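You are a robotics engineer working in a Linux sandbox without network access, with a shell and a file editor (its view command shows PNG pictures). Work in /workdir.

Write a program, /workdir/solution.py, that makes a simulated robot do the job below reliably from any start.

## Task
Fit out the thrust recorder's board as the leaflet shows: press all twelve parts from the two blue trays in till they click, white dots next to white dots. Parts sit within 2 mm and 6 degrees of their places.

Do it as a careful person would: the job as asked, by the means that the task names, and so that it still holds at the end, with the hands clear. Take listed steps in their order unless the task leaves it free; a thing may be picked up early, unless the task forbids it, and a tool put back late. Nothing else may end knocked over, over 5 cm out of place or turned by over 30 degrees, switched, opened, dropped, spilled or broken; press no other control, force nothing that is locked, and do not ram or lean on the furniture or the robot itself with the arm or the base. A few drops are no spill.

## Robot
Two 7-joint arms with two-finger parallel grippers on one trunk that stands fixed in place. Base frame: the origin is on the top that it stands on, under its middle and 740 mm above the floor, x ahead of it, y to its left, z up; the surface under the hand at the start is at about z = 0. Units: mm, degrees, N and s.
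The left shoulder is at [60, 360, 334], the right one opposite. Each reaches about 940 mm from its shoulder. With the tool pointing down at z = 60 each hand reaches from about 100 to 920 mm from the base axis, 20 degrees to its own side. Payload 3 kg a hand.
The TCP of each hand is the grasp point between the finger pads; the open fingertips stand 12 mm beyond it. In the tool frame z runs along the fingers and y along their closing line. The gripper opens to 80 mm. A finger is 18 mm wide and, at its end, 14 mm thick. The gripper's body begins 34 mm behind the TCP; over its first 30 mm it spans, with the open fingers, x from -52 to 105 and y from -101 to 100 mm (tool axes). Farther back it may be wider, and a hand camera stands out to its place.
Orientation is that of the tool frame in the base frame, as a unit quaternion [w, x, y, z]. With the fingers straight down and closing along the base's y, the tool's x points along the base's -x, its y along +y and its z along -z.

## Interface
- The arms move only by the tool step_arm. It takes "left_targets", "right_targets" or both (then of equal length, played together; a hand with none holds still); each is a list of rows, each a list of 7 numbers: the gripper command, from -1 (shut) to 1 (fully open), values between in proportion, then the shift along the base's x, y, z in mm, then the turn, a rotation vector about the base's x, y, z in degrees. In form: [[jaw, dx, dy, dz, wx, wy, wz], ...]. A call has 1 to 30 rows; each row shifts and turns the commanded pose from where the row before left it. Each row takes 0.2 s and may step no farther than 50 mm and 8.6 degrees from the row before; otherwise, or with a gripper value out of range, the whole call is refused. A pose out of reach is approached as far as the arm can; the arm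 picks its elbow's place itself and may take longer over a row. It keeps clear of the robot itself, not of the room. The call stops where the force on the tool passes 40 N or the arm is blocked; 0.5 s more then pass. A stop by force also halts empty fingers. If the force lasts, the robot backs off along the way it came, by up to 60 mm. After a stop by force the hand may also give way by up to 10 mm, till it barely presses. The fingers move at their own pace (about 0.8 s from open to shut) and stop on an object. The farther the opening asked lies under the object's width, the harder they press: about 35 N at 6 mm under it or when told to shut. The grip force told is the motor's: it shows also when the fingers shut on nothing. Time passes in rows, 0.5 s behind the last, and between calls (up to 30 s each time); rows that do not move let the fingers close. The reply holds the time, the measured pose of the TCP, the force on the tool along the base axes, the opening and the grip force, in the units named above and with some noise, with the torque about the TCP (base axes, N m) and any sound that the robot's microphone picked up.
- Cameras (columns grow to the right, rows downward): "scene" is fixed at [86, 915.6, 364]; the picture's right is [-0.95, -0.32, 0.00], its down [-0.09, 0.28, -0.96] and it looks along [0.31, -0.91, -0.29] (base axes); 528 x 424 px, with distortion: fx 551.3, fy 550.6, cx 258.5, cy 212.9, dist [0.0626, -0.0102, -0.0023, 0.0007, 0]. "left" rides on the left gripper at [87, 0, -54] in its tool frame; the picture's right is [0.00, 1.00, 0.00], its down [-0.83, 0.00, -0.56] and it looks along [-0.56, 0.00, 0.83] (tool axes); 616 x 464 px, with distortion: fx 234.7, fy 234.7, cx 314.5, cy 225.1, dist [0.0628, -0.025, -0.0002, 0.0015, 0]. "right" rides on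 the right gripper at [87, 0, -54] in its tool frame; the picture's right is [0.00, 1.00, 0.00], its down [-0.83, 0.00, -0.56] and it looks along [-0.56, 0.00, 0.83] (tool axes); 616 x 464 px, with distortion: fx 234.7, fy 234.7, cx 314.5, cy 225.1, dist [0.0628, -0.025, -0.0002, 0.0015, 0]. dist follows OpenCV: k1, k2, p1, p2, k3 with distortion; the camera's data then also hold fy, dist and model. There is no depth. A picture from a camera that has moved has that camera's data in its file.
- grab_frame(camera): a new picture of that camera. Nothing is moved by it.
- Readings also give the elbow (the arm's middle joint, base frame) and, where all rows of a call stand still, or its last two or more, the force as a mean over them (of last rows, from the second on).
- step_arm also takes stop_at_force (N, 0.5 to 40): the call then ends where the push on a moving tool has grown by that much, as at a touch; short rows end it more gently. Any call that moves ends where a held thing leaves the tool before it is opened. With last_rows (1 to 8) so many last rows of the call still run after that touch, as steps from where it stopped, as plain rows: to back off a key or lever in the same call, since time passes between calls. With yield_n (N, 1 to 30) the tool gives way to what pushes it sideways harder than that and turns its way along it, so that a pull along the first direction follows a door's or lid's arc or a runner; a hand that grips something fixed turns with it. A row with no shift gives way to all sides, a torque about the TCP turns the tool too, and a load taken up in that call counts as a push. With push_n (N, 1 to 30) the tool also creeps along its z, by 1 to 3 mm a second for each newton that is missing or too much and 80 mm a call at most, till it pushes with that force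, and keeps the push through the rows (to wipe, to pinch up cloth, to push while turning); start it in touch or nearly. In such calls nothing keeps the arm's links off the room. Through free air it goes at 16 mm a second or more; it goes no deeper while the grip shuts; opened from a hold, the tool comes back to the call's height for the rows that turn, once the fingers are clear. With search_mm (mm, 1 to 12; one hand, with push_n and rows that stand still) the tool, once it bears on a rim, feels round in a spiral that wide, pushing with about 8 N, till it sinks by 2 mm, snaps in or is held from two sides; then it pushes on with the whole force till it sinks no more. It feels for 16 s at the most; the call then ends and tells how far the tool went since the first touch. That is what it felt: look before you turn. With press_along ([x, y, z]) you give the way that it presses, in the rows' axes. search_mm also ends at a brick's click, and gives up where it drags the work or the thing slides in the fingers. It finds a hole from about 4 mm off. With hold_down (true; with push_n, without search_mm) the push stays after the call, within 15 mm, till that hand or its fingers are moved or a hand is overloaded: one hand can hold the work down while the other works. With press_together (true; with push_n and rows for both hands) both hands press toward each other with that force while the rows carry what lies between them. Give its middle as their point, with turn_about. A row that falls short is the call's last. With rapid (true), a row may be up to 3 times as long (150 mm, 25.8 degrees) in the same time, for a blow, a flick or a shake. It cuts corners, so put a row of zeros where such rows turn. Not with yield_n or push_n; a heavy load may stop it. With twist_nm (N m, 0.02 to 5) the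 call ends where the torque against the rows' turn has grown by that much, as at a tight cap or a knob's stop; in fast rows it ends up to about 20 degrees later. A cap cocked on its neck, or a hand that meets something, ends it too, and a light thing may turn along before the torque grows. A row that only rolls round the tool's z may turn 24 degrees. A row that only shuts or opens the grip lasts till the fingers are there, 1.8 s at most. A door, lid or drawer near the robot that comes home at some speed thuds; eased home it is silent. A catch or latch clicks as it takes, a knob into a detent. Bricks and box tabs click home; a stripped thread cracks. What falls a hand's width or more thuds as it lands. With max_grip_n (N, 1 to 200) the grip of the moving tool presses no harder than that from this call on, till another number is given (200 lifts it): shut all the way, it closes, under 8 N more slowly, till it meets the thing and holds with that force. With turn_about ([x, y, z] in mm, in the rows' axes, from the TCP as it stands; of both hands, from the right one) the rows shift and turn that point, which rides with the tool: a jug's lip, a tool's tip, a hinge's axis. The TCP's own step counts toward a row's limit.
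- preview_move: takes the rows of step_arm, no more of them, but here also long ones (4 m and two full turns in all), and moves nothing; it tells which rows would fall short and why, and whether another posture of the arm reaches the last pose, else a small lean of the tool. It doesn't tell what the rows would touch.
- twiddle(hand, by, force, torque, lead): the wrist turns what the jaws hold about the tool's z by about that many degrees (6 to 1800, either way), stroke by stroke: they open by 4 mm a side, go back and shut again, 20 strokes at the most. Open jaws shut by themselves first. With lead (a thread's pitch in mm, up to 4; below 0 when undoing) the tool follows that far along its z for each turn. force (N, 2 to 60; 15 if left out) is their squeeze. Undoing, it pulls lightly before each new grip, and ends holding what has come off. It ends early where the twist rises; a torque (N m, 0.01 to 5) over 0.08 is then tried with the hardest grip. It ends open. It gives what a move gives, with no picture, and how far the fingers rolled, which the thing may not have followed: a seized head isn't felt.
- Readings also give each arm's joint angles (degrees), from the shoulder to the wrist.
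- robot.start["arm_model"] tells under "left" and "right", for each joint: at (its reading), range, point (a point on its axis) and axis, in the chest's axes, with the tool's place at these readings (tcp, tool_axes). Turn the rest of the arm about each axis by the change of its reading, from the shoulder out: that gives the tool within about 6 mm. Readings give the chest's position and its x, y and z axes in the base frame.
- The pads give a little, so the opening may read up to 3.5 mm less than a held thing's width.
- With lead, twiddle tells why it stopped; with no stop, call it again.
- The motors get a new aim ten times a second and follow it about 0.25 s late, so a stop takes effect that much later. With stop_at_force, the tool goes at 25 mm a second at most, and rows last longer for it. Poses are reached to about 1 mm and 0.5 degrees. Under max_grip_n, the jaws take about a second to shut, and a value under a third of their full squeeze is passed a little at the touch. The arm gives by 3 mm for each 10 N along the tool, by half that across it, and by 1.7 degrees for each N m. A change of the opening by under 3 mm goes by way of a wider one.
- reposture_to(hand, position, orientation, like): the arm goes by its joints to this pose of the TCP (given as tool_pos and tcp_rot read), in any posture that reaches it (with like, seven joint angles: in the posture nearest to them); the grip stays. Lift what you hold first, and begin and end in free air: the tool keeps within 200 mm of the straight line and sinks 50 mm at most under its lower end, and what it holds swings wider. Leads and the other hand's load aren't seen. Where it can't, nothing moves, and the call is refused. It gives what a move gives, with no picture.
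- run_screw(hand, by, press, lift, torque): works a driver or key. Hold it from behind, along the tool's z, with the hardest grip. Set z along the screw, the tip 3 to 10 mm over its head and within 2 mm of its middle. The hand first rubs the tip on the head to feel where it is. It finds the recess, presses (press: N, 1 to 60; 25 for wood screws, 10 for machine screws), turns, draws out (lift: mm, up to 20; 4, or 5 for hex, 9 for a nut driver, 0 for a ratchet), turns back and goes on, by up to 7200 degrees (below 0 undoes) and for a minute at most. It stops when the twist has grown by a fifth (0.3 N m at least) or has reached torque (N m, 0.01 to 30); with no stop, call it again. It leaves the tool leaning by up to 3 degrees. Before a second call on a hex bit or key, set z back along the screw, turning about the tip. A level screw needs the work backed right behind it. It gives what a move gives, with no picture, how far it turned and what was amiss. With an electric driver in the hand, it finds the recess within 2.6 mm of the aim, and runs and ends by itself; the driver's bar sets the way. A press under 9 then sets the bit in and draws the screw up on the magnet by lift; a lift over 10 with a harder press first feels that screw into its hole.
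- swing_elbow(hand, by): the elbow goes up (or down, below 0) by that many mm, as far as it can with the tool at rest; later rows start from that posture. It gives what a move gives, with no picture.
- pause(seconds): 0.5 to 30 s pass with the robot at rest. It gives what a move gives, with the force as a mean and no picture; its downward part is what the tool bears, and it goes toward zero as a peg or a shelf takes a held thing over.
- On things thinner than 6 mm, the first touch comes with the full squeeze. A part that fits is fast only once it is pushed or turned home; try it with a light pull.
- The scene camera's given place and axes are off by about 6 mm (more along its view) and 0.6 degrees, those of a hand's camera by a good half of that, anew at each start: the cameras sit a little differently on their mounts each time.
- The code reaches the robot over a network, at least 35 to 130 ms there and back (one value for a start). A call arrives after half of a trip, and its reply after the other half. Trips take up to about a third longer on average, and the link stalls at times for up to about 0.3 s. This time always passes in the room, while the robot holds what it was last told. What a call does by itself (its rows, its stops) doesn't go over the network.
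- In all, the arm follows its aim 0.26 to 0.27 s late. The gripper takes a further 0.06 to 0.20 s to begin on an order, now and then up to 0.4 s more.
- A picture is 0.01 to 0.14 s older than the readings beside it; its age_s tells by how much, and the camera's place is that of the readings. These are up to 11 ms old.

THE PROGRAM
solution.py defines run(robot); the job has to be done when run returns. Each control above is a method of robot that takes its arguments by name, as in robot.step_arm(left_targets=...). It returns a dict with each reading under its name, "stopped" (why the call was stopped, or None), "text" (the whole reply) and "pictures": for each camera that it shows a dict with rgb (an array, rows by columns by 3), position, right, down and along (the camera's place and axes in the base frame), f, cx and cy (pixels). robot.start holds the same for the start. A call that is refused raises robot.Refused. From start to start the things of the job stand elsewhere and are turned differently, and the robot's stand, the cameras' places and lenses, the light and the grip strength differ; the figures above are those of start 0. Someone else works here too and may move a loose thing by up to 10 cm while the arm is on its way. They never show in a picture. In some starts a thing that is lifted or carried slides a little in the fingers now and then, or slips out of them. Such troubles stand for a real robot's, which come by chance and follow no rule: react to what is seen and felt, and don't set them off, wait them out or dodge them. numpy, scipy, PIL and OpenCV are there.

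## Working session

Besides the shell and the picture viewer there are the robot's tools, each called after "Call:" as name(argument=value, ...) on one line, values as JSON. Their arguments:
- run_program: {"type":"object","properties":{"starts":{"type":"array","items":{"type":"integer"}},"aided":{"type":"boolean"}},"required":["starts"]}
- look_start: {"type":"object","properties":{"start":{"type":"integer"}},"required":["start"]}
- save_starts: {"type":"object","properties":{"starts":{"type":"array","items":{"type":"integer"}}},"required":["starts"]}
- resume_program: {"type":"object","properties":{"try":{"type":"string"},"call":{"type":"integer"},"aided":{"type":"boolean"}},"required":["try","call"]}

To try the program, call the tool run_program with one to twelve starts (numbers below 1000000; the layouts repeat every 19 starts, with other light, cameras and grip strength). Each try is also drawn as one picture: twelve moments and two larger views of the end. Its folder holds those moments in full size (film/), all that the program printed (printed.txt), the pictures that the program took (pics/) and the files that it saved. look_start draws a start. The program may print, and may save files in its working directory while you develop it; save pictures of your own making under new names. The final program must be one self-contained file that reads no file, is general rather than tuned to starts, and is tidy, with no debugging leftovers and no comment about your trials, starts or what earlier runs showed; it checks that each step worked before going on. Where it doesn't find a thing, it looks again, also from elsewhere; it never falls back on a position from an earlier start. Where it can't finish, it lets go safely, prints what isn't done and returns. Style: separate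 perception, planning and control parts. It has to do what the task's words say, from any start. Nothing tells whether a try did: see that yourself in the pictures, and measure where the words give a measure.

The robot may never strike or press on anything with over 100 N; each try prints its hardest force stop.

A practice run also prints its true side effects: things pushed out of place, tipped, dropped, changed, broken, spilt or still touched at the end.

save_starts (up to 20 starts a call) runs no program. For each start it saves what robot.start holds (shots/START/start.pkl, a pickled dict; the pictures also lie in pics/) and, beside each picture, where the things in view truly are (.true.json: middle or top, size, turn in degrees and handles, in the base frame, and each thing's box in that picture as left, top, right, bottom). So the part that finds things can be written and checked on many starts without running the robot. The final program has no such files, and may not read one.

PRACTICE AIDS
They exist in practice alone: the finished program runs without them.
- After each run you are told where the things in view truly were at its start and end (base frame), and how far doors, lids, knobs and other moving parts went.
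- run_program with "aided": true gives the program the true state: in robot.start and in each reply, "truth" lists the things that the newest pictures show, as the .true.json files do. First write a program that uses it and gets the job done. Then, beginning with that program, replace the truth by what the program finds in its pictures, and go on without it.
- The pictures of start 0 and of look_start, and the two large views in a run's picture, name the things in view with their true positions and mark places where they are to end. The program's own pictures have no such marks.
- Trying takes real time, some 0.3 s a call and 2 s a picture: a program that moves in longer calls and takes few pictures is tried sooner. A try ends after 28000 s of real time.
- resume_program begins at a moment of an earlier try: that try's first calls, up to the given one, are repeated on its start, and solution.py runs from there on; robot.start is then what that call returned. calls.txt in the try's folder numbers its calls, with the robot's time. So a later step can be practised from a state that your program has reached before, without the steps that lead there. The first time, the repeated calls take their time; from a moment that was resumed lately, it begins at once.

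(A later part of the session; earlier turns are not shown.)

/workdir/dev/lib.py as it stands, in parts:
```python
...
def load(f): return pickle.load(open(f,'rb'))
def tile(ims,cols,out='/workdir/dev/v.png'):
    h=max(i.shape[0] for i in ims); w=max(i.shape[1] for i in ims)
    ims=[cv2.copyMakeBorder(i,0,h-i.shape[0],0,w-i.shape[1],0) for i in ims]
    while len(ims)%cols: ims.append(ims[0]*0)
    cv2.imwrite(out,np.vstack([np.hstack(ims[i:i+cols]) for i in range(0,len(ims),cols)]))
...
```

```bash
cd /workdir; cat dev/base.py dev/lib.py dev/mfit.py dev/mfit2.py; cat solution.py; head -c 3000 dev/tab.txt
```

```text
import numpy as np, cv2, pickle, json
from scipy.spatial.transform import Rotation as Rot
def quat2R(q): return Rot.from_quat([q[1],q[2],q[3],q[0]]).as_matrix()
def R2quat(R):
    q=Rot.from_matrix(R).as_quat(); return [float(q[3]),float(q[0]),float(q[1]),float(q[2])]
DOWN=np.diag([-1.,1,-1])
def Rz(a): return Rot.from_euler('z',a,degrees=True).as_matrix()
def Ry(a): return Rot.from_euler('y',a,degrees=True).as_matrix()
def Rx(a): return Rot.from_euler('x',a,degrees=True).as_matrix()
def ori(yaw,tilt=0,roll=0): return Rz(yaw)@Rx(roll)@Ry(-tilt)@DOWN   # tilt>0: camera side down
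CAM=np.array([87,0,-54.]); ALONG=np.array([-.562,0,.827])
class B:
    def __init__(s,robot):
        s.r=robot; s.last=robot.start; s.jaw={'left':1,'right':1}; s.n=0
        s.cmd={h:s.pose(h) for h in s.jaw}
    def pose(s,h): return np.array(s.last[h+'_tool_pos'],float),quat2R(s.last[h+'_tcp_rot'])
    def rows(s,h,p,R,step=45,hold=0):
        p0,R0=s.cmd[h]
        d=np.array(p,float)-p0; w=Rot.from_matrix(R@R0.T).as_rotvec(degrees=True)
        n=int(max(1,np.ceil(np.linalg.norm(d)/step),np.ceil(np.linalg.norm(w)/8)))
        return [[s.jaw[h],*map(float,d/n),*map(float,w/n)]]*n+[[s.jaw[h],0,0,0,0,0,0]]*hold
    def go(s,h,p=None,R=None,jaw=None,step=45,hold=1,**kw):
        if p is None: p=s.cmd[h][0]
        if R is None: R=s.cmd[h][1]
        if jaw is not None: s.jaw[h]=jaw
        rows=s.rows(h,p,R,step,hold)
        s.cmd[h]=(np.array(p,float),R)
        while rows:
            s.last=s.r.step_arm(**{h+'_targets':rows[:30]},**kw); rows=rows[30:]
            if s.last['stopped']: print('STOP',s.last['stopped']); s.cmd[h]=s.pose(h); break
        p1,R1=s.pose(h)
        if np.linalg.norm(p1-p)>4 or kw: s.cmd[h]=s.pose(h)
        ex={k:v for k,v in s.last.items() if not k.startswith(('left','right','chest')) and k not in('text','truth','pictures','stopped')}
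        print(h,'go',np.round(p,1),'err',np.round(p1-p,1),np.round(Rot.from_matrix(R1@R.T).as_rotvec(degrees=True),2),'F',s.last[h+'_ft_force'],'w',s.last[h+'_gripper_width'],ex)
        return s.last
    def rel(s,h,d,**kw): return s.go(h,s.cmd[h][0]+np.array(d,float),**kw)
    def shot(s,cam,name):
        r=s.r.grab_frame(camera=cam)
        pic=r['pictures'][cam]
        pickle.dump({'pic':pic,'truth':r.get('truth'),'last':{k:v for k,v in s.last.items() if k not in('pictures','arm_model')}},open(name+'.pkl','wb'))
        return r
    def look(s,h,target,dist,R,**kw):
        p=np.array(target,float)-R@ALONG*dist-R@CAM
        return s.go(h,p,R,**kw)
import glob,pickle,os,sys,time,json
for _f in sorted(glob.glob('/workdir/src/[a-y]_*.py')): exec(compile(open(_f).read(),_f,'exec'))
np.set_printoptions(precision=2,suppress=True,linewidth=170)
def load(f): return pickle.load(open(f,'rb'))
def tile(ims,cols,out='/workdir/dev/v.png'):
    h=max(i.shape[0] for i in ims); w=max(i.shape[1] for i in ims)
    ims=[cv2.copyMakeBorder(i,0,h-i.shape[0],0,w-i.shape[1],0) for i in ims]
    while len(ims)%cols: ims.append(ims[0]*0)
    cv2.imwrite(out,np.vstack([np.hstack(ims[i:i+cols]) for i in range(0,len(ims),cols)]))
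def overlay(patch,pose,px=220,text='',lines=True):
    im=np.clip(patch.image[...,::-1]*255,0,255).astype(np.uint8)
    im=cv2.resize(im,None,fx=4,fy=4,interpolation=cv2.INTER_CUBIC)
    if lines and pose is not None:
        c=patch.draw(pose,4); e=(c!=np.roll(c,1,0))|(c!=np.roll(c,1,1)); im[e]=(255,0,255)
    s=px/max(im.shape[:2]); im=np.ascontiguousarray(cv2.resize(im,None,fx=s,fy=s,interpolation=cv2.INTER_AREA)[::-1,::-1])
    cv2.putText(im,text,(2,11),0,.38,(255,255,255),1); return im
from lib import *
C=load('cals.pkl')
def dot(s,x,y,z,r=1.6): return s.mark('white',circle(x,y,z,r),Z)
def pins(p,n,pitch,ys,top): return [block('gold',p.get('px',0)+(k-(n-1)/2)*pitch,y,.7,.7,0,top,True) for k in range(n) for y in ys]
def module(col,n,tops):
    def f(p):
        ys=(-p['row'],p['row'])
        s=pins(p,n,p['pitch'],ys,p['z0'])+[block('black',p.get('px',0),y,p['hl'],2.5,p['z0'],p['z1'],True) for y in ys]
        s.append(dot(block(col,0,0,p['L'],p['W'],p['z1'],p['z2']),p['dx'],p['dy'],p['z2'],p['dr']))
        for i,m in enumerate(tops): s.append(block(m,p[f'x{i}'],p[f'y{i}'],p[f'l{i}'],p[f'w{i}'],p['z2'],p[f'h{i}']))
        return Shape(s)
    return f
def mp(L,W,row,n,*tops):
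    p=dict(L=L,W=W,row=row,pitch=2.54,hl=n*2.54,z0=5,z1=7.5,z2=9.1,dx=2.5-L/2,dy=2.5-W/2,dr=1.6,px=0)
    for i,t in enumerate(tops): p.update({f'x{i}':t[0],f'y{i}':0,f'l{i}':t[1],f'w{i}':t[2],f'h{i}':t[3]})
    return p
def relay(p): return Shape(pins(p,3,p['pitch'],(-p['row'],p['row']),p['z0'])+[dot(block('orange',0,0,p['L'],p['W'],p['z0'],p['z1']),p['dx'],p['dy'],p['z1'],p['dr']).mark('print',rectangle([p['tx'],p['ty'],p['z1']],X*p['tl'],Y*p['tw']),Z)])
def buzzer(p): return Shape(pins(p,2,p['pitch'],(0,),p['z0'])+[dot(drum('black',0,0,p['r'],p['z0'],p['z1']),p['dx'],p['dy'],p['z1'],p['dr']).mark('grey',circle(0,0,p['z1'],p['hr']),Z)])
def plug(p):
    b=dot(block('green',0,0,p['L'],p['W'],p['z0'],p['z1']),p['dx'],p['dy'],p['z1'],p['dr'])
    for k in range(4):
        x=(k-1.5)*p['pitch']; b.mark('silver',circle(x,p['sy'],p['z1'],p['sr']),Z).mark('black',rectangle([x,-p['W']/2,p['hz']],X*p['hl'],Z*p['hh']),-Y)
    return Shape(pins(p,4,p['pitch'],(p['py'],),p['z0'])+[b])
def fuse(p): return Shape([block('silver',s*p['bx'],0,p['bl'],.8,0,p['z0'],True) for s in(-1,1)]+[block('yellow',0,0,p['L'],p['W'],p['z0'],p['z1']),block('yellow',0,0,p['L2'],p['W2'],p['z1'],p['z2'])])
def knob(p): return Shape([drum('silver',0,0,p['r'],0,p['z0']),drum('silver',0,0,p['r2'],p['z0'],p['z1'])])
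M={'amplifier':(module('green',9,['black','tan']),mp(30,20,7.4,9,(0,10,5,10.8),(10,3,6,10.8))),
'current':(module('red',8,['black','silver']),mp(26,18,6.5,8,(2,10,8,12.6),(10,3,8,10.6))),
'processor':(module('blue',15,['silver','black','silver']),mp(44,19,7.2,15,(-18,8,8,13),(3,7,7,10.5),(14,5,5,11))),
'clock':(module('purple',7,['silver']),mp(24,22,8.5,7,(2,13,13,12.8))),
'display':(module('teal',14,['black']),mp(42,26,10.5,14,(0,35,18,11))),
'relay':(relay,dict(L=19,W=15.5,z0=5,z1=20.5,pitch=6,row=5.5,dx=-6.8,dy=-5,dr=1.6,tx=2,ty=1,tl=4,tw=2)),
'buzzer':(buzzer,dict(r=7,z0=5,z1=15,pitch=6.5,dx=-3.2,dy=-3.2,dr=1.6,hr=1.2)),
'terminal':(plug,dict(L=21,W=12,z0=5,z1=20,pitch=5,py=0,dx=-8,dy=-3.6,dr=1.6,sy=1.5,sr=1.7,hz=10,hl=1.5,hh=2)),
'fuse':(fuse,dict(L=18.2,W=4.2,z0=5.5,z1=15,z2=17,L2=19,W2=5,bx=4.6,bl=5)),
'menu':(knob,dict(r=9,r2=8.3,z0=13.5,z1=15))}
def mount(x): return Pose(x[:3],rot(x[3:6]))
def cases(kind):
    out=[]
    for run in ('005_start1','006_start4','006_start16'):
        for j in (0,1):
            fs=sorted(glob.glob(f'../runs/{run}/{kind}{j}_*.pkl'))
            if len(fs)<2: continue
            ds=[load(f) for f in fs]
            h=min(('left','right'),key=lambda h:norm(np.array(ds[0]['last'][h+'_tool_pos'])-ds[0]['pic']['position']))
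            vs=[View(d['pic'],mount(C[run,h])) for d in ds]
            for v in vs: v.clear[290:]=False
            ts=[t for t in ds[0]['truth'] if t['name'].split()[1]==kind]
            t=min(ts,key=lambda t:norm(vs[0].project(t['centre'])-[314,180]))
            out.append((run,vs,t))
    return out
def cost(ps,pose): return sum(np.log1p((p.compare(pose)[1]**2).sum(1)/.07**2).sum() for p in ps)
def init(shape,vs,t):
    Rs=[rot(Z*t['yaw'])@rot(X*a) for a in ((0,) if t['tilt']<20 else (90,-90))]
    if t['name'].endswith('buzzer') and t['tilt']>20: Rs=[rot(Z*a)@rot(X*90)@rot(Z*b) for a in(0,180,10,190) for b in range(0,360,45)]
    best=[]
    for R in Rs:
        pose=Pose(np.array(t['centre'])-R@shape.middle,R)
        ps=[Patch(v,shape,pose) for v in vs]
        pose=align(ps,pose,np.array([3,3,1,2,2,6.]),COARSE_TO_FINE+FINE); best.append((cost(ps,pose),pose,ps))
    return min(best,key=lambda b:b[0])[1:]
if __name__=='__main__':
    ims=[]
    for kind,(f,p) in M.items():
        sh=f(p)
        for run,vs,t in cases(kind):
            t0=time.time(); pose,ps=init(sh,vs,t)
            print(kind,run,len(vs),pose(sh.middle),t['centre'],rotvec(pose.R),t['yaw'],round(time.time()-t0,2))
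            if len(vs)>3 or kind=='buzzer': ims+=[overlay(q,pose,170) for q in ps[:3]]
    tile(ims,10)
from mfit import *
def resid(patch,shape,pose,behind,used,wt=None):
    patch.shape=shape
    sh,cv=patch.cover(pose,6); cv=blur(cv,.85); al=cv.sum(2)
    W=cv[used]; own=(patch.image-(1-al[...,None])*behind)[used]
    mean=(W.T@patch.image[used]+1e-3)/(W.sum(0)[:,None]+2e-3)
    col=np.clip(np.linalg.solve(W.T@W+.2*np.eye(len(sh)),W.T@own+.2*mean),0,1)
    return own-W@col
def fitparams(f,p,items,free,its=8,sig=1.5,viewsig=.15):
    # items: list of [pose, patches, slack]
    p=dict(p); p0=dict(p); offs=[[np.zeros(3) for q in it[1]] for it in items]
    for it in range(its):
        sh=f(p); dsh=[(f({**p,k:p[k]+.15}),f({**p,k:p[k]-.15})) for k in free]
        n=len(free)+6*len(items)+3*sum(len(i[1]) for i in items); H=np.zeros((n,n)); g=np.zeros(n); o=len(free)+6*len(items)
        for i,k in enumerate(free): H[i,i]+=1/sig**2; g[i]+=(p0[k]-p[k])/sig**2
        for a,(pose,ps,slack) in enumerate(items):
            ia=len(free)+6*a+np.arange(6); H[ia,ia]+=1/slack**2
            for b,q in enumerate(ps):
                P=pose.shifted(offs[a][b]); q.shape=sh
                m=q.cover(P)[1].sum(2)>.2; behind=fill_in(q.image,q.clear&~grow(m,2)); used=grow(m,3)&~grow(~q.clear,1)
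                r=resid(q,sh,P,behind,used); w=np.repeat(1/(1+(r**2).sum(1)/.08**2)/.1**2,3)
                J=[(resid(q,s1,P,behind,used)-resid(q,s2,P,behind,used)).ravel()/.3 for s1,s2 in dsh]
                for k in range(6):
                    d=np.eye(6)[k]*(.15 if k<3 else .7); J.append((resid(q,sh,P.nudged(d),behind,used)-resid(q,sh,P.nudged(-d),behind,used)).ravel()/(2*d[k]))
                J=np.array(J+J[-6:-3]); idx=np.r_[np.arange(len(free)),ia,o+np.arange(3)]
                H[np.ix_(idx,idx)]+=(J*w)@J.T; g[idx]-=(J*w)@r.ravel()
                io=o+np.arange(3); H[io,io]+=1/viewsig**2*30; g[io]-=offs[a][b]/viewsig**2*30; o+=3; q.shape=sh
        x=np.linalg.solve(H,g)*1.3; o=len(free)+6*len(items)
        for i,k in enumerate(free): p[k]+=np.clip(x[i],-.5,.5)
        for a,item in enumerate(items):
            item[0]=item[0].nudged(x[len(free)+6*a:][:6])
            for b in range(len(item[1])): offs[a][b]+=x[o:o+3]; o+=3
    return p
if __name__=='__main__':
  ims=[]; out={}
  for kind,(f,p) in M.items():
    sh=f(p); items=[]
    for run,vs,t in cases(kind):
        if len(vs)<4 or (kind=='buzzer' and t['tilt']): continue
        if kind=='buzzer': vs=[vs[i] for i in range(len(vs)) if vs[i].camera.p[2]>80 or vs[i].camera.p[0]<330]
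        pose,ps=init(sh,vs,t)
        if t['tilt']<20: pose=Pose(pose.p,rot(Z*heading(pose.R[:,0])))
        items.append([pose,ps,np.array([3,3,3,.001,.001,3]) if t['tilt']==0 else np.ones(6)*3])
    fixed={'z0','px'} if 'hl' in p and 'z2' in p else {'z0'}
    q=fitparams(f,p,items,[k for k in p if k not in fixed and not (k[0]=='y' and len(k)==2)]); out[kind]=q
    print(kind,{k:round(float(v),2) for k,v in q.items()},[i[0].p for i in items],flush=True)
  pickle.dump(out,open('parts_fit.pkl','wb'))
import numpy as np, cv2, pickle, json
from scipy.spatial.transform import Rotation as Rot
def quat2R(q): return Rot.from_quat([q[1],q[2],q[3],q[0]]).as_matrix()
def R2quat(R):
    q=Rot.from_matrix(R).as_quat(); return [float(q[3]),float(q[0]),float(q[1]),float(q[2])]
DOWN=np.diag([-1.,1,-1])
def Rz(a): return Rot.from_euler('z',a,degrees=True).as_matrix()
def Ry(a): return Rot.from_euler('y',a,degrees=True).as_matrix()
def Rx(a): return Rot.from_euler('x',a,degrees=True).as_matrix()
def ori(yaw,tilt=0,roll=0): return Rz(yaw)@Rx(roll)@Ry(-tilt)@DOWN   # tilt>0: camera side down
CAM=np.array([87,0,-54.]); ALONG=np.array([-.562,0,.827])
class B:
    def __init__(s,robot):
        s.r=robot; s.last=robot.start; s.jaw={'left':1,'right':1}; s.n=0
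        s.cmd={h:s.pose(h) for h in s.jaw}
    def pose(s,h): return np.array(s.last[h+'_tool_pos'],float),quat2R(s.last[h+'_tcp_rot'])
    def rows(s,h,p,R,step=45,hold=0):
        p0,R0=s.cmd[h]
        d=np.array(p,float)-p0; w=Rot.from_matrix(R@R0.T).as_rotvec(degrees=True)
        n=int(max(1,np.ceil(np.linalg.norm(d)/step),np.ceil(np.linalg.norm(w)/8)))
        return [[s.jaw[h],*map(float,d/n),*map(float,w/n)]]*n+[[s.jaw[h],0,0,0,0,0,0]]*hold
    def go(s,h,p=None,R=None,jaw=None,step=45,hold=1,**kw):
        if p is None: p=s.cmd[h][0]
        if R is None: R=s.cmd[h][1]
        if jaw is not None: s.jaw[h]=jaw
        rows=s.rows(h,p,R,step,hold)
        s.cmd[h]=(np.array(p,float),R)
        while rows:
            s.last=s.r.step_arm(**{h+'_targets':rows[:30]},**kw); rows=rows[30:]
            if s.last['stopped']: print('STOP',s.last['stopped']); s.cmd[h]=s.pose(h); break
        p1,R1=s.pose(h)
        if np.linalg.norm(p1-p)>4 or kw: s.cmd[h]=s.pose(h)
        ex={k:v for k,v in s.last.items() if not k.startswith(('left','right','chest')) and k not in('text','truth','pictures','stopped')}
        print(h,'go',np.round(p,1),'err',np.round(p1-p,1),np.round(Rot.from_matrix(R1@R.T).as_rotvec(degrees=True),2),'F',s.last[h+'_ft_force'],'w',s.last[h+'_gripper_width'],ex)
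        return s.last
    def rel(s,h,d,**kw): return s.go(h,s.cmd[h][0]+np.array(d,float),**kw)
    def shot(s,cam,name):
        r=s.r.grab_frame(camera=cam)
        pic=r['pictures'][cam]
        pickle.dump({'pic':pic,'truth':r.get('truth'),'last':{k:v for k,v in s.last.items() if k not in('pictures','arm_model')}},open(name+'.pkl','wb'))
        return r
    def look(s,h,target,dist,R,**kw):
        p=np.array(target,float)-R@ALONG*dist-R@CAM
        return s.go(h,p,R,**kw)
HP=np.array([[x,y,z] for x in(-22,22) for y in(-102,102) for z in(-34,-110)]+[[115,0,-65],[102,0,-47],[-52,0,-44],[0,55,12],[0,-55,12],[50,0,-250],[-50,0,-250]],float)
def run(robot):
    b=B(robot)
    T={}
    for t in robot.start['truth']: T.setdefault(t['name'],[]).append(t)
    lf=T['thrust recorder leaflet'][0]['centre']
    def ok(h,p,R):
        W=HP@R.T+p
        if np.any((W[:,0]>lf[0]-112+W[:,2]*.6)&(abs(W[:,1]-lf[1])<240)): return False
        if np.any((W[:,1]>lf[1]+450)&(W[:,2]<130)): return False
        p0,R0=b.cmd[h]; w=Rot.from_matrix(R@R0.T).as_rotvec(degrees=True)
        up=p+[0,0,60]
        r=robot.preview_move(**{h+'_targets':[[1,*map(float,up-p0),*map(float,w)],[1,0,0,-60,0,0,0]]})
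        return 'every row' in r['text']
    def view(h,name,tg,d,yaw,tilt,off=0):
        R=ori(yaw,tilt); al=ori(yaw,tilt-off)@ALONG
        p=np.array(tg,float)-al*d-R@CAM
        if not ok(h,p,R): print('skip',name); return
        b.go(h,p+[0,0,50],R); b.go(h,p,R,hold=2); b.shot(h,name); b.go(h,p+[0,0,50],R,hold=0)
    b.go('left',[400,300,300]); b.go('right',[400,-400,260])
    bd=T['recorder carrier board'][0]; c=np.array(bd['centre'],float)
    for h,sg in (('left',1),('right',-1)):
        b.go(h,[c[0],c[1],200],DOWN)
        for i,(yaw,tilt,d) in enumerate([(0,-25,160),(0,5,160),(-60,-15,160),(-30,-15,160),(60,-15,160)]):
            b.look(h,c,d,ori(yaw,tilt),hold=2); b.shot(h,f'cal_{h}_{i}')
        b.go(h,[c[0],c[1],150],DOWN)
        if 0:
            Rb=Rz(bd['yaw'])
            k=0
            for u in (-65,0,65):
                for v in(-30,30):
                    view(h,f'bd_{k}',c+Rb@[u,v,6],110,0,-5,29); k+=1
            for u,v,yaw in[(70,-30,0),(30,-40,-60),(-60,-20,0),(70,20,-80)]:
                view(h,f'bd_{k}',c+Rb@[u,v,6],80,yaw,28); k+=1
            b.go(h,[c[0],c[1],150],DOWN)
        for n,L in T.items():
            for j,t in enumerate(L):
                if 'size' not in t or t['size'][0]>50 or (t['centre'][1]>c[1])!=(h=='left') or n.split()[1] in ('amplifier','terminal','current'): continue
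                nm=n.split()[1]+str(j); tg=np.array(t['centre'],float)
                b.go(h,[350,tg[1],160],ori(0))
                for yaw in (0,-85,85,-45):
                    view(h,f'{nm}_{yaw}',tg,72,yaw,27)
                    view(h,f'{nm}_{yaw}t',tg,100,yaw,0,28)
                b.go(h,b.cmd[h][0]*[1,1,0]+[0,0,170],ori(0))
        b.go(h,[350,sg*400,250],DOWN)
    for j,jaw in enumerate([]):
        b.go('right',jaw=jaw,hold=5); b.shot('right',f'pad{j}')
== start 0 L [546.2, 105.2, 309.3] R [552.2, -402.7, 261.8] scene [ 86.  915.6 364. ] (424, 528, 3) (464, 616, 3) 234.7 chest [-0.1, 0.0, 333.8]
    recorder carrier board     [356.0, 4.0, 18.0] [216.0, 146.0, 36.0] -94.0 0 [0.0, 36.0]
    blue processor module      [183.0, 145.0, 6.0] [44.0, 19.0, 13.0] 132.0 0 [0.0, 13.0]
    green amplifier module     [452.0, 246.0, 9.0] [30.0, 20.0, 11.0] -74.0 0 [4.0, 15.0]
    green amplifier module     [242.0, -242.0, 5.0] [30.0, 20.0, 11.0] -92.0 0 [0.0, 11.0]
    red current module         [481.0, -83.0, 6.0] [26.0, 18.0, 13.0] 45.0 0 [0.0, 13.0]
    purple clock module        [255.0, 399.0, 6.0] [24.0, 22.0, 13.0] 114.0 0 [0.0, 13.0]
    teal display module        [479.0, 103.0, 6.0] [42.0, 26.0, 11.0] -38.0 0 [0.0, 11.0]
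    orange relay               [471.0, -32.0, 10.0] [19.0, 16.0, 20.0] -156.0 0 [0.0, 21.0]
    black buzzer               [492.0, 25.0, 8.0] [14.0, 14.0, 15.0] 59.0 0 [0.0, 15.0]
    yellow fuse                [346.0, -340.0, 6.0] [19.0, 5.0, 17.0] -39.0 87 [3.0, 9.0]
    green terminal plug        [405.0, -263.0, 10.0] [21.0, 12.0, 20.0] -103.0 90 [4.0, 16.0]
    green terminal plug        [382.0, 196.0, 10.0] [21.0, 12.0, 20.0] 71.0 90 [4.0, 16.0]
    silver menu knob           [205.0, 29.0, 8.0] [18.0, 18.0, 15.0] 47.0 0 [0.0, 15.0]
    thrust recorder leaflet    [615.0, -10.0, 133.0] [420.0, 193.0, 265.0] -90.0 0 [0.0, 265.0]
    blue parts tray            [365.0, -265.0, 7.0] [220.0, 220.0, 14.0] -90.0 0 [0.0, 14.0]
    yellow duster              [341.0, -594.0, 17.0] None None None None
== start 1 L [552.1, 92.8, 301.8] R [496.8, -452.2, 248.6] scene [ -51.7   88.8 1046.2] (424, 528, 3) (464, 616, 3) 234.7 chest [0.1, -0.2, 334.0]
    recorder carrier board     [338.0, -80.0, 18.0] [216.0, 146.0, 36.0] -3.0 0 [0.0, 36.0]
    blue processor module      [278.0, 114.0, 10.0] [44.0, 19.0, 13.0] -102.0 0 [4.0, 17.0]
    green amplifier module     [323.0, 277.0, 9.0] [30.0, 20.0, 11.0] -118.0 0 [4.0, 15.0]
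    green amplifier module     [450.0, -302.0, 9.0] [30.0, 20.0, 11.0] 127.0 0 [4.0, 15.0]
    red current module         [352.0, -407.0, 10.0] [26.0, 18.0, 13.0] 108.0 0 [4.0, 17.0]
    purple clock module        [312.0, 346.0, 6.0] [24.0, 22.0, 13.0] -42.0 0 [0.0, 13.0]
    teal display module        [200.0, 267.0, 6.0] [42.0, 26.0, 11.0] 147.0 0 [0.0, 11.0]
    orange relay               [238.0, -359.0, 10.0] [19.0, 16.0, 20.0] 2.0 0 [0.0, 21.0]
    black buzzer               [462.0, 286.0, 11.0] [14.0, 14.0, 15.0] -166.0 90 [3.0, 19.0]
    yellow fuse                [478.0, -59.0, 9.0] [19.0, 5.0, 17.0] -121.0 0 [0.0, 17.0]
    green terminal plug        [271.0, 45.0, 6.0] [21.0, 12.0, 20.0] -155.0 90 [0.0, 12.0]
    green terminal plug        [316.0, 190.0, 10.0] [21.0, 12.0, 20.0] 34.0 90 [4.0, 16.0]
    silver menu knob           [275.0, -305.0, 12.0] [18.0, 18.0, 15.0] -3.0 0 [4.0, 19.0]
    thrust recorder leaflet    [611.0, -32.0, 133.0] [420.0, 193.0, 265.0] -91.0 0 [0.0,
```

View /workdir/start0/pics/000_scene.png

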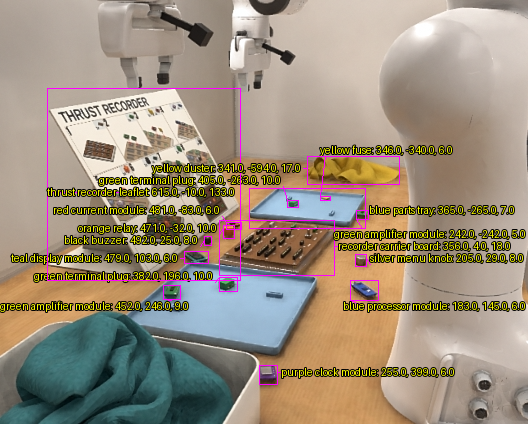

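View /workdir/start0/pics/000_left.png

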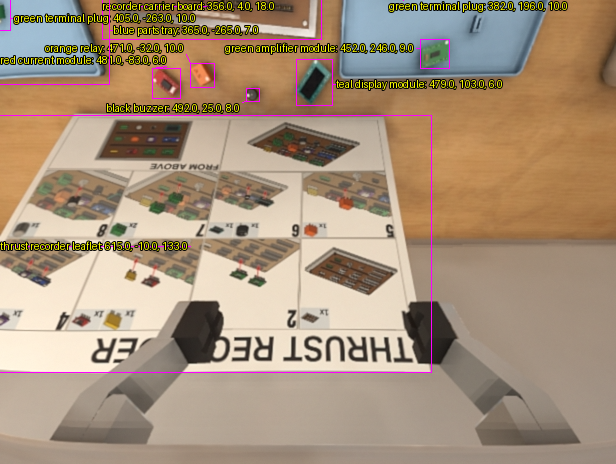

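```bash
cd /workdir; python3 - <<'E'
import pickle,json,glob
s=pickle.load(open('shots/0/start.pkl','rb'))
print(s.keys())
print(json.dumps(s['arm_model'],default=lambda x:x.tolist())[:3000])
print(open(glob.glob('shots/0/pics/*scene*.true.json')[0]).read()[:1500] if glob.glob('shots/0/pics/*scene*.true.json') else glob.glob('shots/0/**',recursive=True))
E
awk '/^== start/{s=$3} /fuse|plug|buzzer|knob|relay|clock/{print s,$0}' dev/tab.txt | awk '{$1=$1};1' | grep -E 'fuse|plug' | cut -c1-110
```

```text
dict_keys(['stopped', 'text', 't', 'left_tool_pos', 'left_tcp_rot', 'left_ft_force', 'left_torque', 'left_gripper_width', 'left_gripper_force', 'left_joint angles', 'left_elbow', 'right_tool_pos', 'right_tcp_rot', 'right_ft_force', 'right_torque', 'right_gripper_width', 'right_gripper_force', 'right_joint angles', 'right_elbow', 'chest position', 'chest axes', 'pictures', 'arm_model'])
{"left": {"at": [22.62, 1.54, 5.07, 120.14, -0.16, 58.33, 27.8], "range": [[-164.0, 164.0], [-99.0, 99.0], [-164.0, 164.0], [6.0, 174.0], [-164.0, 164.0], [-33.0, 179.0], [-209.0, 119.0]], "point": [[60.0, 360.0, 0.0], [60.0, 360.0, 0.0], [67.8, 356.7, 315.9], [140.8, 318.4, 313.7], [468.4, 146.1, 182.3], [468.4, 146.1, 182.3], [546.3, 105.1, 75.3]], "axis": [[0.0, 0.0, -1.0], [0.3846, 0.9231, 0.0], [-0.0247, 0.0103, -0.9996], [0.4647, 0.8855, -0.0024], [-0.753, 0.3966, 0.5251], [0.466, 0.8848, 0.0], [0.0001, 0.0, 1.0]], "slides": [false, false, false, false, false, false, false], "tcp": [546.3, 105.1, -24.7], "tool_axes": [[-1.0, -0.0004, 0.0001], [-0.0004, 1.0, 0.0001], [-0.0001, 0.0, -1.0]]}, "right": {"at": [-5.3, -4.04, 0.31, 134.46, 0.03, 49.58, -5.04], "range": [[-164.0, 164.0], [-99.0, 99.0], [-164.0, 164.0], [6.0, 174.0], [-164.0, 164.0], [-33.0, 179.0], [-209.0, 119.0]], "point":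 [[60.0, -360.0, 0.0], [60.0, -360.0, 0.0], [37.8, -357.9, 315.3], [119.8, -365.1, 321.1], [464.3, -395.3, 134.9], [464.3, -395.3, 134.9], [552.0, -403.0, 27.9]], "axis": [[0.0, 0.0, 1.0], [0.0924, 0.9957, 0.0], [-0.0702, 0.0065, 0.9975], [0.0871, 0.9962, -0.0004], [0.7584, -0.0666, -0.6484], [0.0874, 0.9962, 0.0], [0.0, 0.0, -1.0]], "slides": [false, false, false, false, false, false, false], "tcp": [552.0, -403.0, -72.1], "tool_axes": [[-1.0, -0.0004, 0.0], [-0.0004, 1.0, 0.0], [0.0, 0.0, -1.0]]}}
{"time_s": 0.0, "things": [{"name": "recorder carrier board", "centre": [356.0, 4.0, 18.0], "size": [216.0, 146.0, 36.0], "yaw": -94.0, "tilt": 0, "foot_top_z": [0.0, 36.0], "box": [219, 220, 334, 275]}, {"name": "blue processor module", "centre": [183.0, 145.0, 6.0], "size": [44.0, 19.0, 13.0], "yaw": 132.0, "tilt": 0, "foot_top_z": [0.0, 13.0], "box": [350, 280, 378, 300]}, {"name": "green amplifier module", "centre": [452.0, 246.0, 9.0], "size": [30.0, 20.0, 11.0], "yaw": -74.0, "tilt": 0, "foot_top_z": [4.0, 15.0], "box": [163, 285, 180, 299]}, {"name": "green amplifier module", "centre": [242.0, -242.0, 5.0], "size": [30.0, 20.0, 11.0], "yaw": -92.0, "tilt": 0, "foot_top_z": [0.0, 11.0], "box": [356, 210, 368, 219]}, {"name": "red current module", "centre": [481.0, -83.0, 6.0], "size": [26.0, 18.0, 13.0], "yaw": 45.0, "tilt": 0, "foot_top_z": [0.0, 13.0], "box": [226, 222, 241, 229]}, {"name": "purple clock module", "centre": [255.0, 399.0, 6.0], "size": [24.0, 22.0, 13.0], "yaw": 114.0, "tilt": 0, "foot_top_z": [0.0, 13.0], "box": [259, 365, 277, 384]}, {"name": "teal display module", "centre": [479.0, 103.0, 6.0], "size": [42.0, 26.0, 11.0], "yaw": -38.0, "tilt": 0, "foot_top_z": [0.0, 11.0], "box": [184, 251, 208, 263]}, {"name": "orange relay", "centre": [471.0, -32.0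, 10.0], "size": [19.0, 16.0, 20.0], "yaw": -156.0, "tilt": 0, "foot_top_z": [0.0, 21.0], "box": [223, 225, 234, 238]}, {"name": "black buzzer", "centre": [492.0, 25.0, 8.0], "size": [14.0, 14.0, 15.0], 
0 yellow fuse [346.0, -340.0, 6.0] [19.0, 5.0, 17.0] -39.0 87 [3.0, 9.0]
0 green terminal plug [405.0, -263.0, 10.0] [21.0, 12.0, 20.0] -103.0 90 [4.0, 16.0]
0 green terminal plug [382.0, 196.0, 10.0] [21.0, 12.0, 20.0] 71.0 90 [4.0, 16.0]
1 yellow fuse [478.0, -59.0, 9.0] [19.0, 5.0, 17.0] -121.0 0 [0.0, 17.0]
1 green terminal plug [271.0, 45.0, 6.0] [21.0, 12.0, 20.0] -155.0 90 [0.0, 12.0]
1 green terminal plug [316.0, 190.0, 10.0] [21.0, 12.0, 20.0] 34.0 90 [4.0, 16.0]
2 yellow fuse [365.0, -180.0, 6.0] [19.0, 5.0, 17.0] 140.0 87 [3.0, 9.0]
2 green terminal plug [219.0, -121.0, 6.0] [21.0, 12.0, 20.0] -125.0 90 [0.0, 12.0]
2 green terminal plug [226.0, -54.0, 6.0] [21.0, 12.0, 20.0] -45.0 90 [0.0, 12.0]
3 yellow fuse [268.0, -440.0, 9.0] [19.0, 5.0, 17.0] -127.0 0 [0.0, 17.0]
3 green terminal plug [171.0, -12.0, 6.0] [21.0, 12.0, 20.0] 7.0 90 [0.0, 12.0]
3 green terminal plug [308.0, 211.0, 10.0] [21.0, 12.0, 20.0] 18.0 90 [4.0, 16.0]
4 yellow fuse [398.0, -165.0, 6.0] [19.0, 5.0, 17.0] 75.0 87 [3.0, 9.0]
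4 green terminal plug [389.0, -341.0, 6.0] [21.0, 12.0, 20.0] -3.0 90 [0.0, 12.0]
4 green terminal plug [253.0, 146.0, 6.0] [21.0, 12.0, 20.0] -97.0 90 [0.0, 12.0]
5 yellow fuse [397.0, -405.0, 6.0] [19.0, 5.0, 17.0] 136.0 87 [3.0, 9.0]
5 green terminal plug [207.0, -82.0, 6.0] [21.0, 12.0, 20.0] 66.0 90 [0.0, 12.0]
5 green terminal plug [416.0, 25.0, 10.0] [21.0, 12.0, 20.0] -48.0 90 [4.0, 16.0]
6 green terminal plug [321.0, -176.0, 10.0] [21.0, 12.0, 20.0] 11.0 90 [4.0, 16.0]
6 green terminal plug [231.0, 351.0, 10.0] [21.0, 12.0, 20.0] 153.0 90 [4.0, 16.0]
7 yellow fuse [502.0, -363.0, 9.0] [19.0, 5.0, 17.0] -56.0 0 [0.0, 17.0]
7 green terminal plug [235.0, -285.0, 6.0] [21.0, 12.0, 20.0] 110.0 90 [0.0, 12.0]
7 green terminal plug [497.0, 227.0, 6.0] [21.0, 12.0, 20.0] -166.0 90 [0.0, 12.0]
8 yellow fuse [220.0, -227.0, 6.0] [19.0, 5.0, 17.0] -80.0 87 [3.0, 9.0]
8 green terminal plug [180.0, -241.0, 6.0] [21.0, 12.0, 20.0] 67.0 90 [0.0, 12.0]
8 green terminal plug [176.0, -58.0, 6.0] [21.0, 12.0, 20.0] -143.0 90 [0.0, 12.0]
9 green terminal plug [337.0, -345.0, 6.0] [21.0, 12.0, 20.0] 88.0 90 [0.0, 12.0]
9 green terminal plug [313.0, 351.0, 10.0] [21.0, 12.0, 20.0] 139.0 90 [4.0, 16.0]
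10 yellow fuse [216.0, -194.0, 9.0] [19.0, 5.0, 17.0] 10.0 88 [-1.0, 19.0]
10 green terminal plug [233.0, -230.0, 6.0] [21.0, 12.0, 20.0] -146.0 90 [0.0, 12.0]
10 green terminal plug [275.0, 239.0, 10.0] [21.0, 12.0, 20.0] 96.0 90 [4.0, 16.0]
11 yellow fuse [309.0, -83.0, 6.0] [19.0, 5.0, 17.0] 160.0 87 [3.0, 9.0]
11 green terminal plug [462.0, -171.0, 6.0] [21.0, 12.0, 20.0] -114.0 90 [0.0, 12.0]
11 green terminal plug [286.0, 350.0, 10.0] [21.0, 12.0, 20.0] -63.0 90 [4.0, 16.0]
12 yellow fuse [243.0, -396.0, 9.0] [19.0, 5.0, 17.0] -174.0 0 [0.0, 17.0]
12 green terminal plug [404.0, -293.0, 10.0] [21.0, 12.0, 20.0] 31.0 90 [4.0, 16.0]
12 green terminal plug [282.0, 216.0, 10.0] [21.0, 12.0, 20.0] -32.0 90 [4.0, 16.0]
13 yellow fuse [447.0, -176.0, 9.0] [19.0, 5.0, 17.0] 0.0 0 [0.0, 17.0]
13 green terminal plug [207.0, -374.0, 6.0] [21.0, 12.0, 20.0] -178.0 90 [0.0, 12.0]
13 green terminal plug [263.0, 220.0, 10.0] [21.0, 12.0, 20.0] 67.0 90 [4.0, 16.0]
14 yellow fuse [472.0, 53.0, 9.0] [19.0, 5.0, 17.0] -3.0 0 [0.0, 17.0]
14 green terminal plug [471.0, 130.0, 6.0] [21.0, 12.0, 20.0] -28.0 90 [0.0, 12.0]
14 green terminal plug [471.0, 177.0, 6.0] [21.0, 12.0, 20.0] 65.0 90 [0.0, 12.0]
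15 yellow fuse [278.0, -60.0, 6.0] [19.0, 5.0, 17.0] -57.0 87 [3.0, 9.0]
15 green terminal plug [351.0, -193.0, 10.0] [21.0, 12.0, 20.0] 37.0 90 [4.0, 16.0]
15 green terminal plug [222.0, 245.0, 6.0] [21.0, 12.0, 20.0] 142.0 90 [0.0, 12.0]
16 yellow fuse [185.0, 33.0, 9.0] [19.0, 5.0, 17.0] -97.0 0 [0.0, 17.0]
16 green terminal plug [406.0, 33.0, 6.0] [21.0, 12.0, 20.0] 124.0 90 [0.0, 12.0]
16 green terminal plug [357.0, 289.0, 10.0] [21.0, 12.0, 20.0] -61.0 90 [4.0, 16.0]
17 yellow fuse [442.0, -211.0, 9.0] [19.0, 5.0, 17.0] -24.0 0 [0.0, 17.0]
17 green terminal plug [324.0, -441.0, 6.0] [21.0, 12.0, 20.0] 94.0 90 [0.0, 12.0]
17 green terminal plug [426.0, 72.0, 6.0] [21.0, 12.0, 20.0] 28.0 90 [0.0, 12.0]
18 yellow fuse [267.0, 233.0, 9.0] [19.0, 5.0, 17.0] 121.0 0 [0.0, 17.0]
18 green terminal plug [316.0, -114.0, 10.0] [21.0, 12.0, 20.0] 100.0 90 [4.0, 16.0]
18 green terminal plug [244.0, 493.0, 10.0] [21.0, 12.0, 20.0] -68.0 10 [-1.0, 21.0]
```

```bash
cd /workdir/dev; export OMP_NUM_THREADS=1 OPENBLAS_NUM_THREADS=1; ls ../runs/003_start0 ../runs/004_start2 | head -80 | tr '\n' ' '; python3 - <<'E'
from lib import *
ims=[]
for f in ['../runs/005_start1/cal_left_0.pkl','../runs/006_start4/cal_right_2.pkl','../runs/006_start16/cal_left_1.pkl','../runs/006_start16/cal_right_0.pkl']:
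    d=load(f); ims.append(np.ascontiguousarray(d['pic']['rgb'][::-1,::-1,::-1]))
    print({k:v for k,v in d['pic'].items() if k!='rgb'})
tile(ims,2)
E
```

```text
../runs/003_start0: boardA.pkl boardA.png boardB.pkl boardB.png boardC.pkl boardC.png calls.txt film film.png leafL0.pkl leafL0.png leafL1.pkl leafL1.png leafL2.pkl leafL2.png leafL3.pkl leafL3.png leafR0.pkl leafR0.png leafR1.pkl leafR1.png pics printed.txt solution.py  ../runs/004_start2: cal_left_0.pkl cal_left_1.pkl cal_left_10.pkl cal_left_2.pkl cal_left_3.pkl cal_left_4.pkl cal_left_5.pkl cal_left_6.pkl cal_left_7.pkl cal_left_8.pkl cal_left_9.pkl cal_right_0.pkl cal_right_1.pkl cal_right_10.pkl cal_right_2.pkl cal_right_3.pkl cal_right_4.pkl cal_right_5.pkl cal_right_6.pkl cal_right_7.pkl cal_right_8.pkl cal_right_9.pkl calls.txt film film.png hand0.pkl hand1.pkl hand2.pkl pics printed.txt solution.py {'position': array([310.6, -81.8, 176.8]), 'right': array([-0.,  1.,  0.]), 'down': array([0.99, 0.  , 0.16]), 'along': array([ 0.16,  0.  , -0.99]), 'f': 234.7, 'cx': 314.5, 'cy': 225.1, 'fy': 234.7, 'dist': array([ 0.06, -0.03, -0.  ,  0.  ,  0.  ]), 'model': 'radial', 'age_s': 0.117}
{'position': array([339.9,  85. , 167.7]), 'right': array([ 0.87,  0.5 , -0.  ]), 'down': array([ 0.47, -0.82,  0.33]), 'along': array([ 0.16, -0.29, -0.94]), 'f': 234.7, 'cx': 314.5, 'cy': 225.1, 'fy': 234.7, 'dist': array([ 0.06, -0.03, -0.  ,  0.  ,  0.  ]), 'model': 'radial', 'age_s': 0.016}
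{'position': array([207.3, 102. , 140.7]), 'right': array([-0.,  1., -0.]), 'down': array([0.77, 0.  , 0.63]), 'along': array([ 0.63, -0.  , -0.77]), 'f': 234.7, 'cx': 314.5, 'cy': 225.1, 'fy': 234.7, 'dist': array([ 0.06, -0.03, -0.  ,  0.  ,  0.  ]), 'model': 'radial', 'age_s': 0.11}
{'position': array([279.7, 103.1, 174.5]), 'right': array([ 0.,  1., -0.]), 'down': array([ 0.99, -0.  ,  0.16]), 'along': array([ 0.16, -0.  , -0.99]), 'f': 234.7, 'cx': 314.5, 'cy': 225.1, 'fy': 234.7, 'dist': array([ 0.06, -0.03, -0.  ,  0.  ,  0.  ]), 'model': 'radial', 'age_s': 0.112}
```

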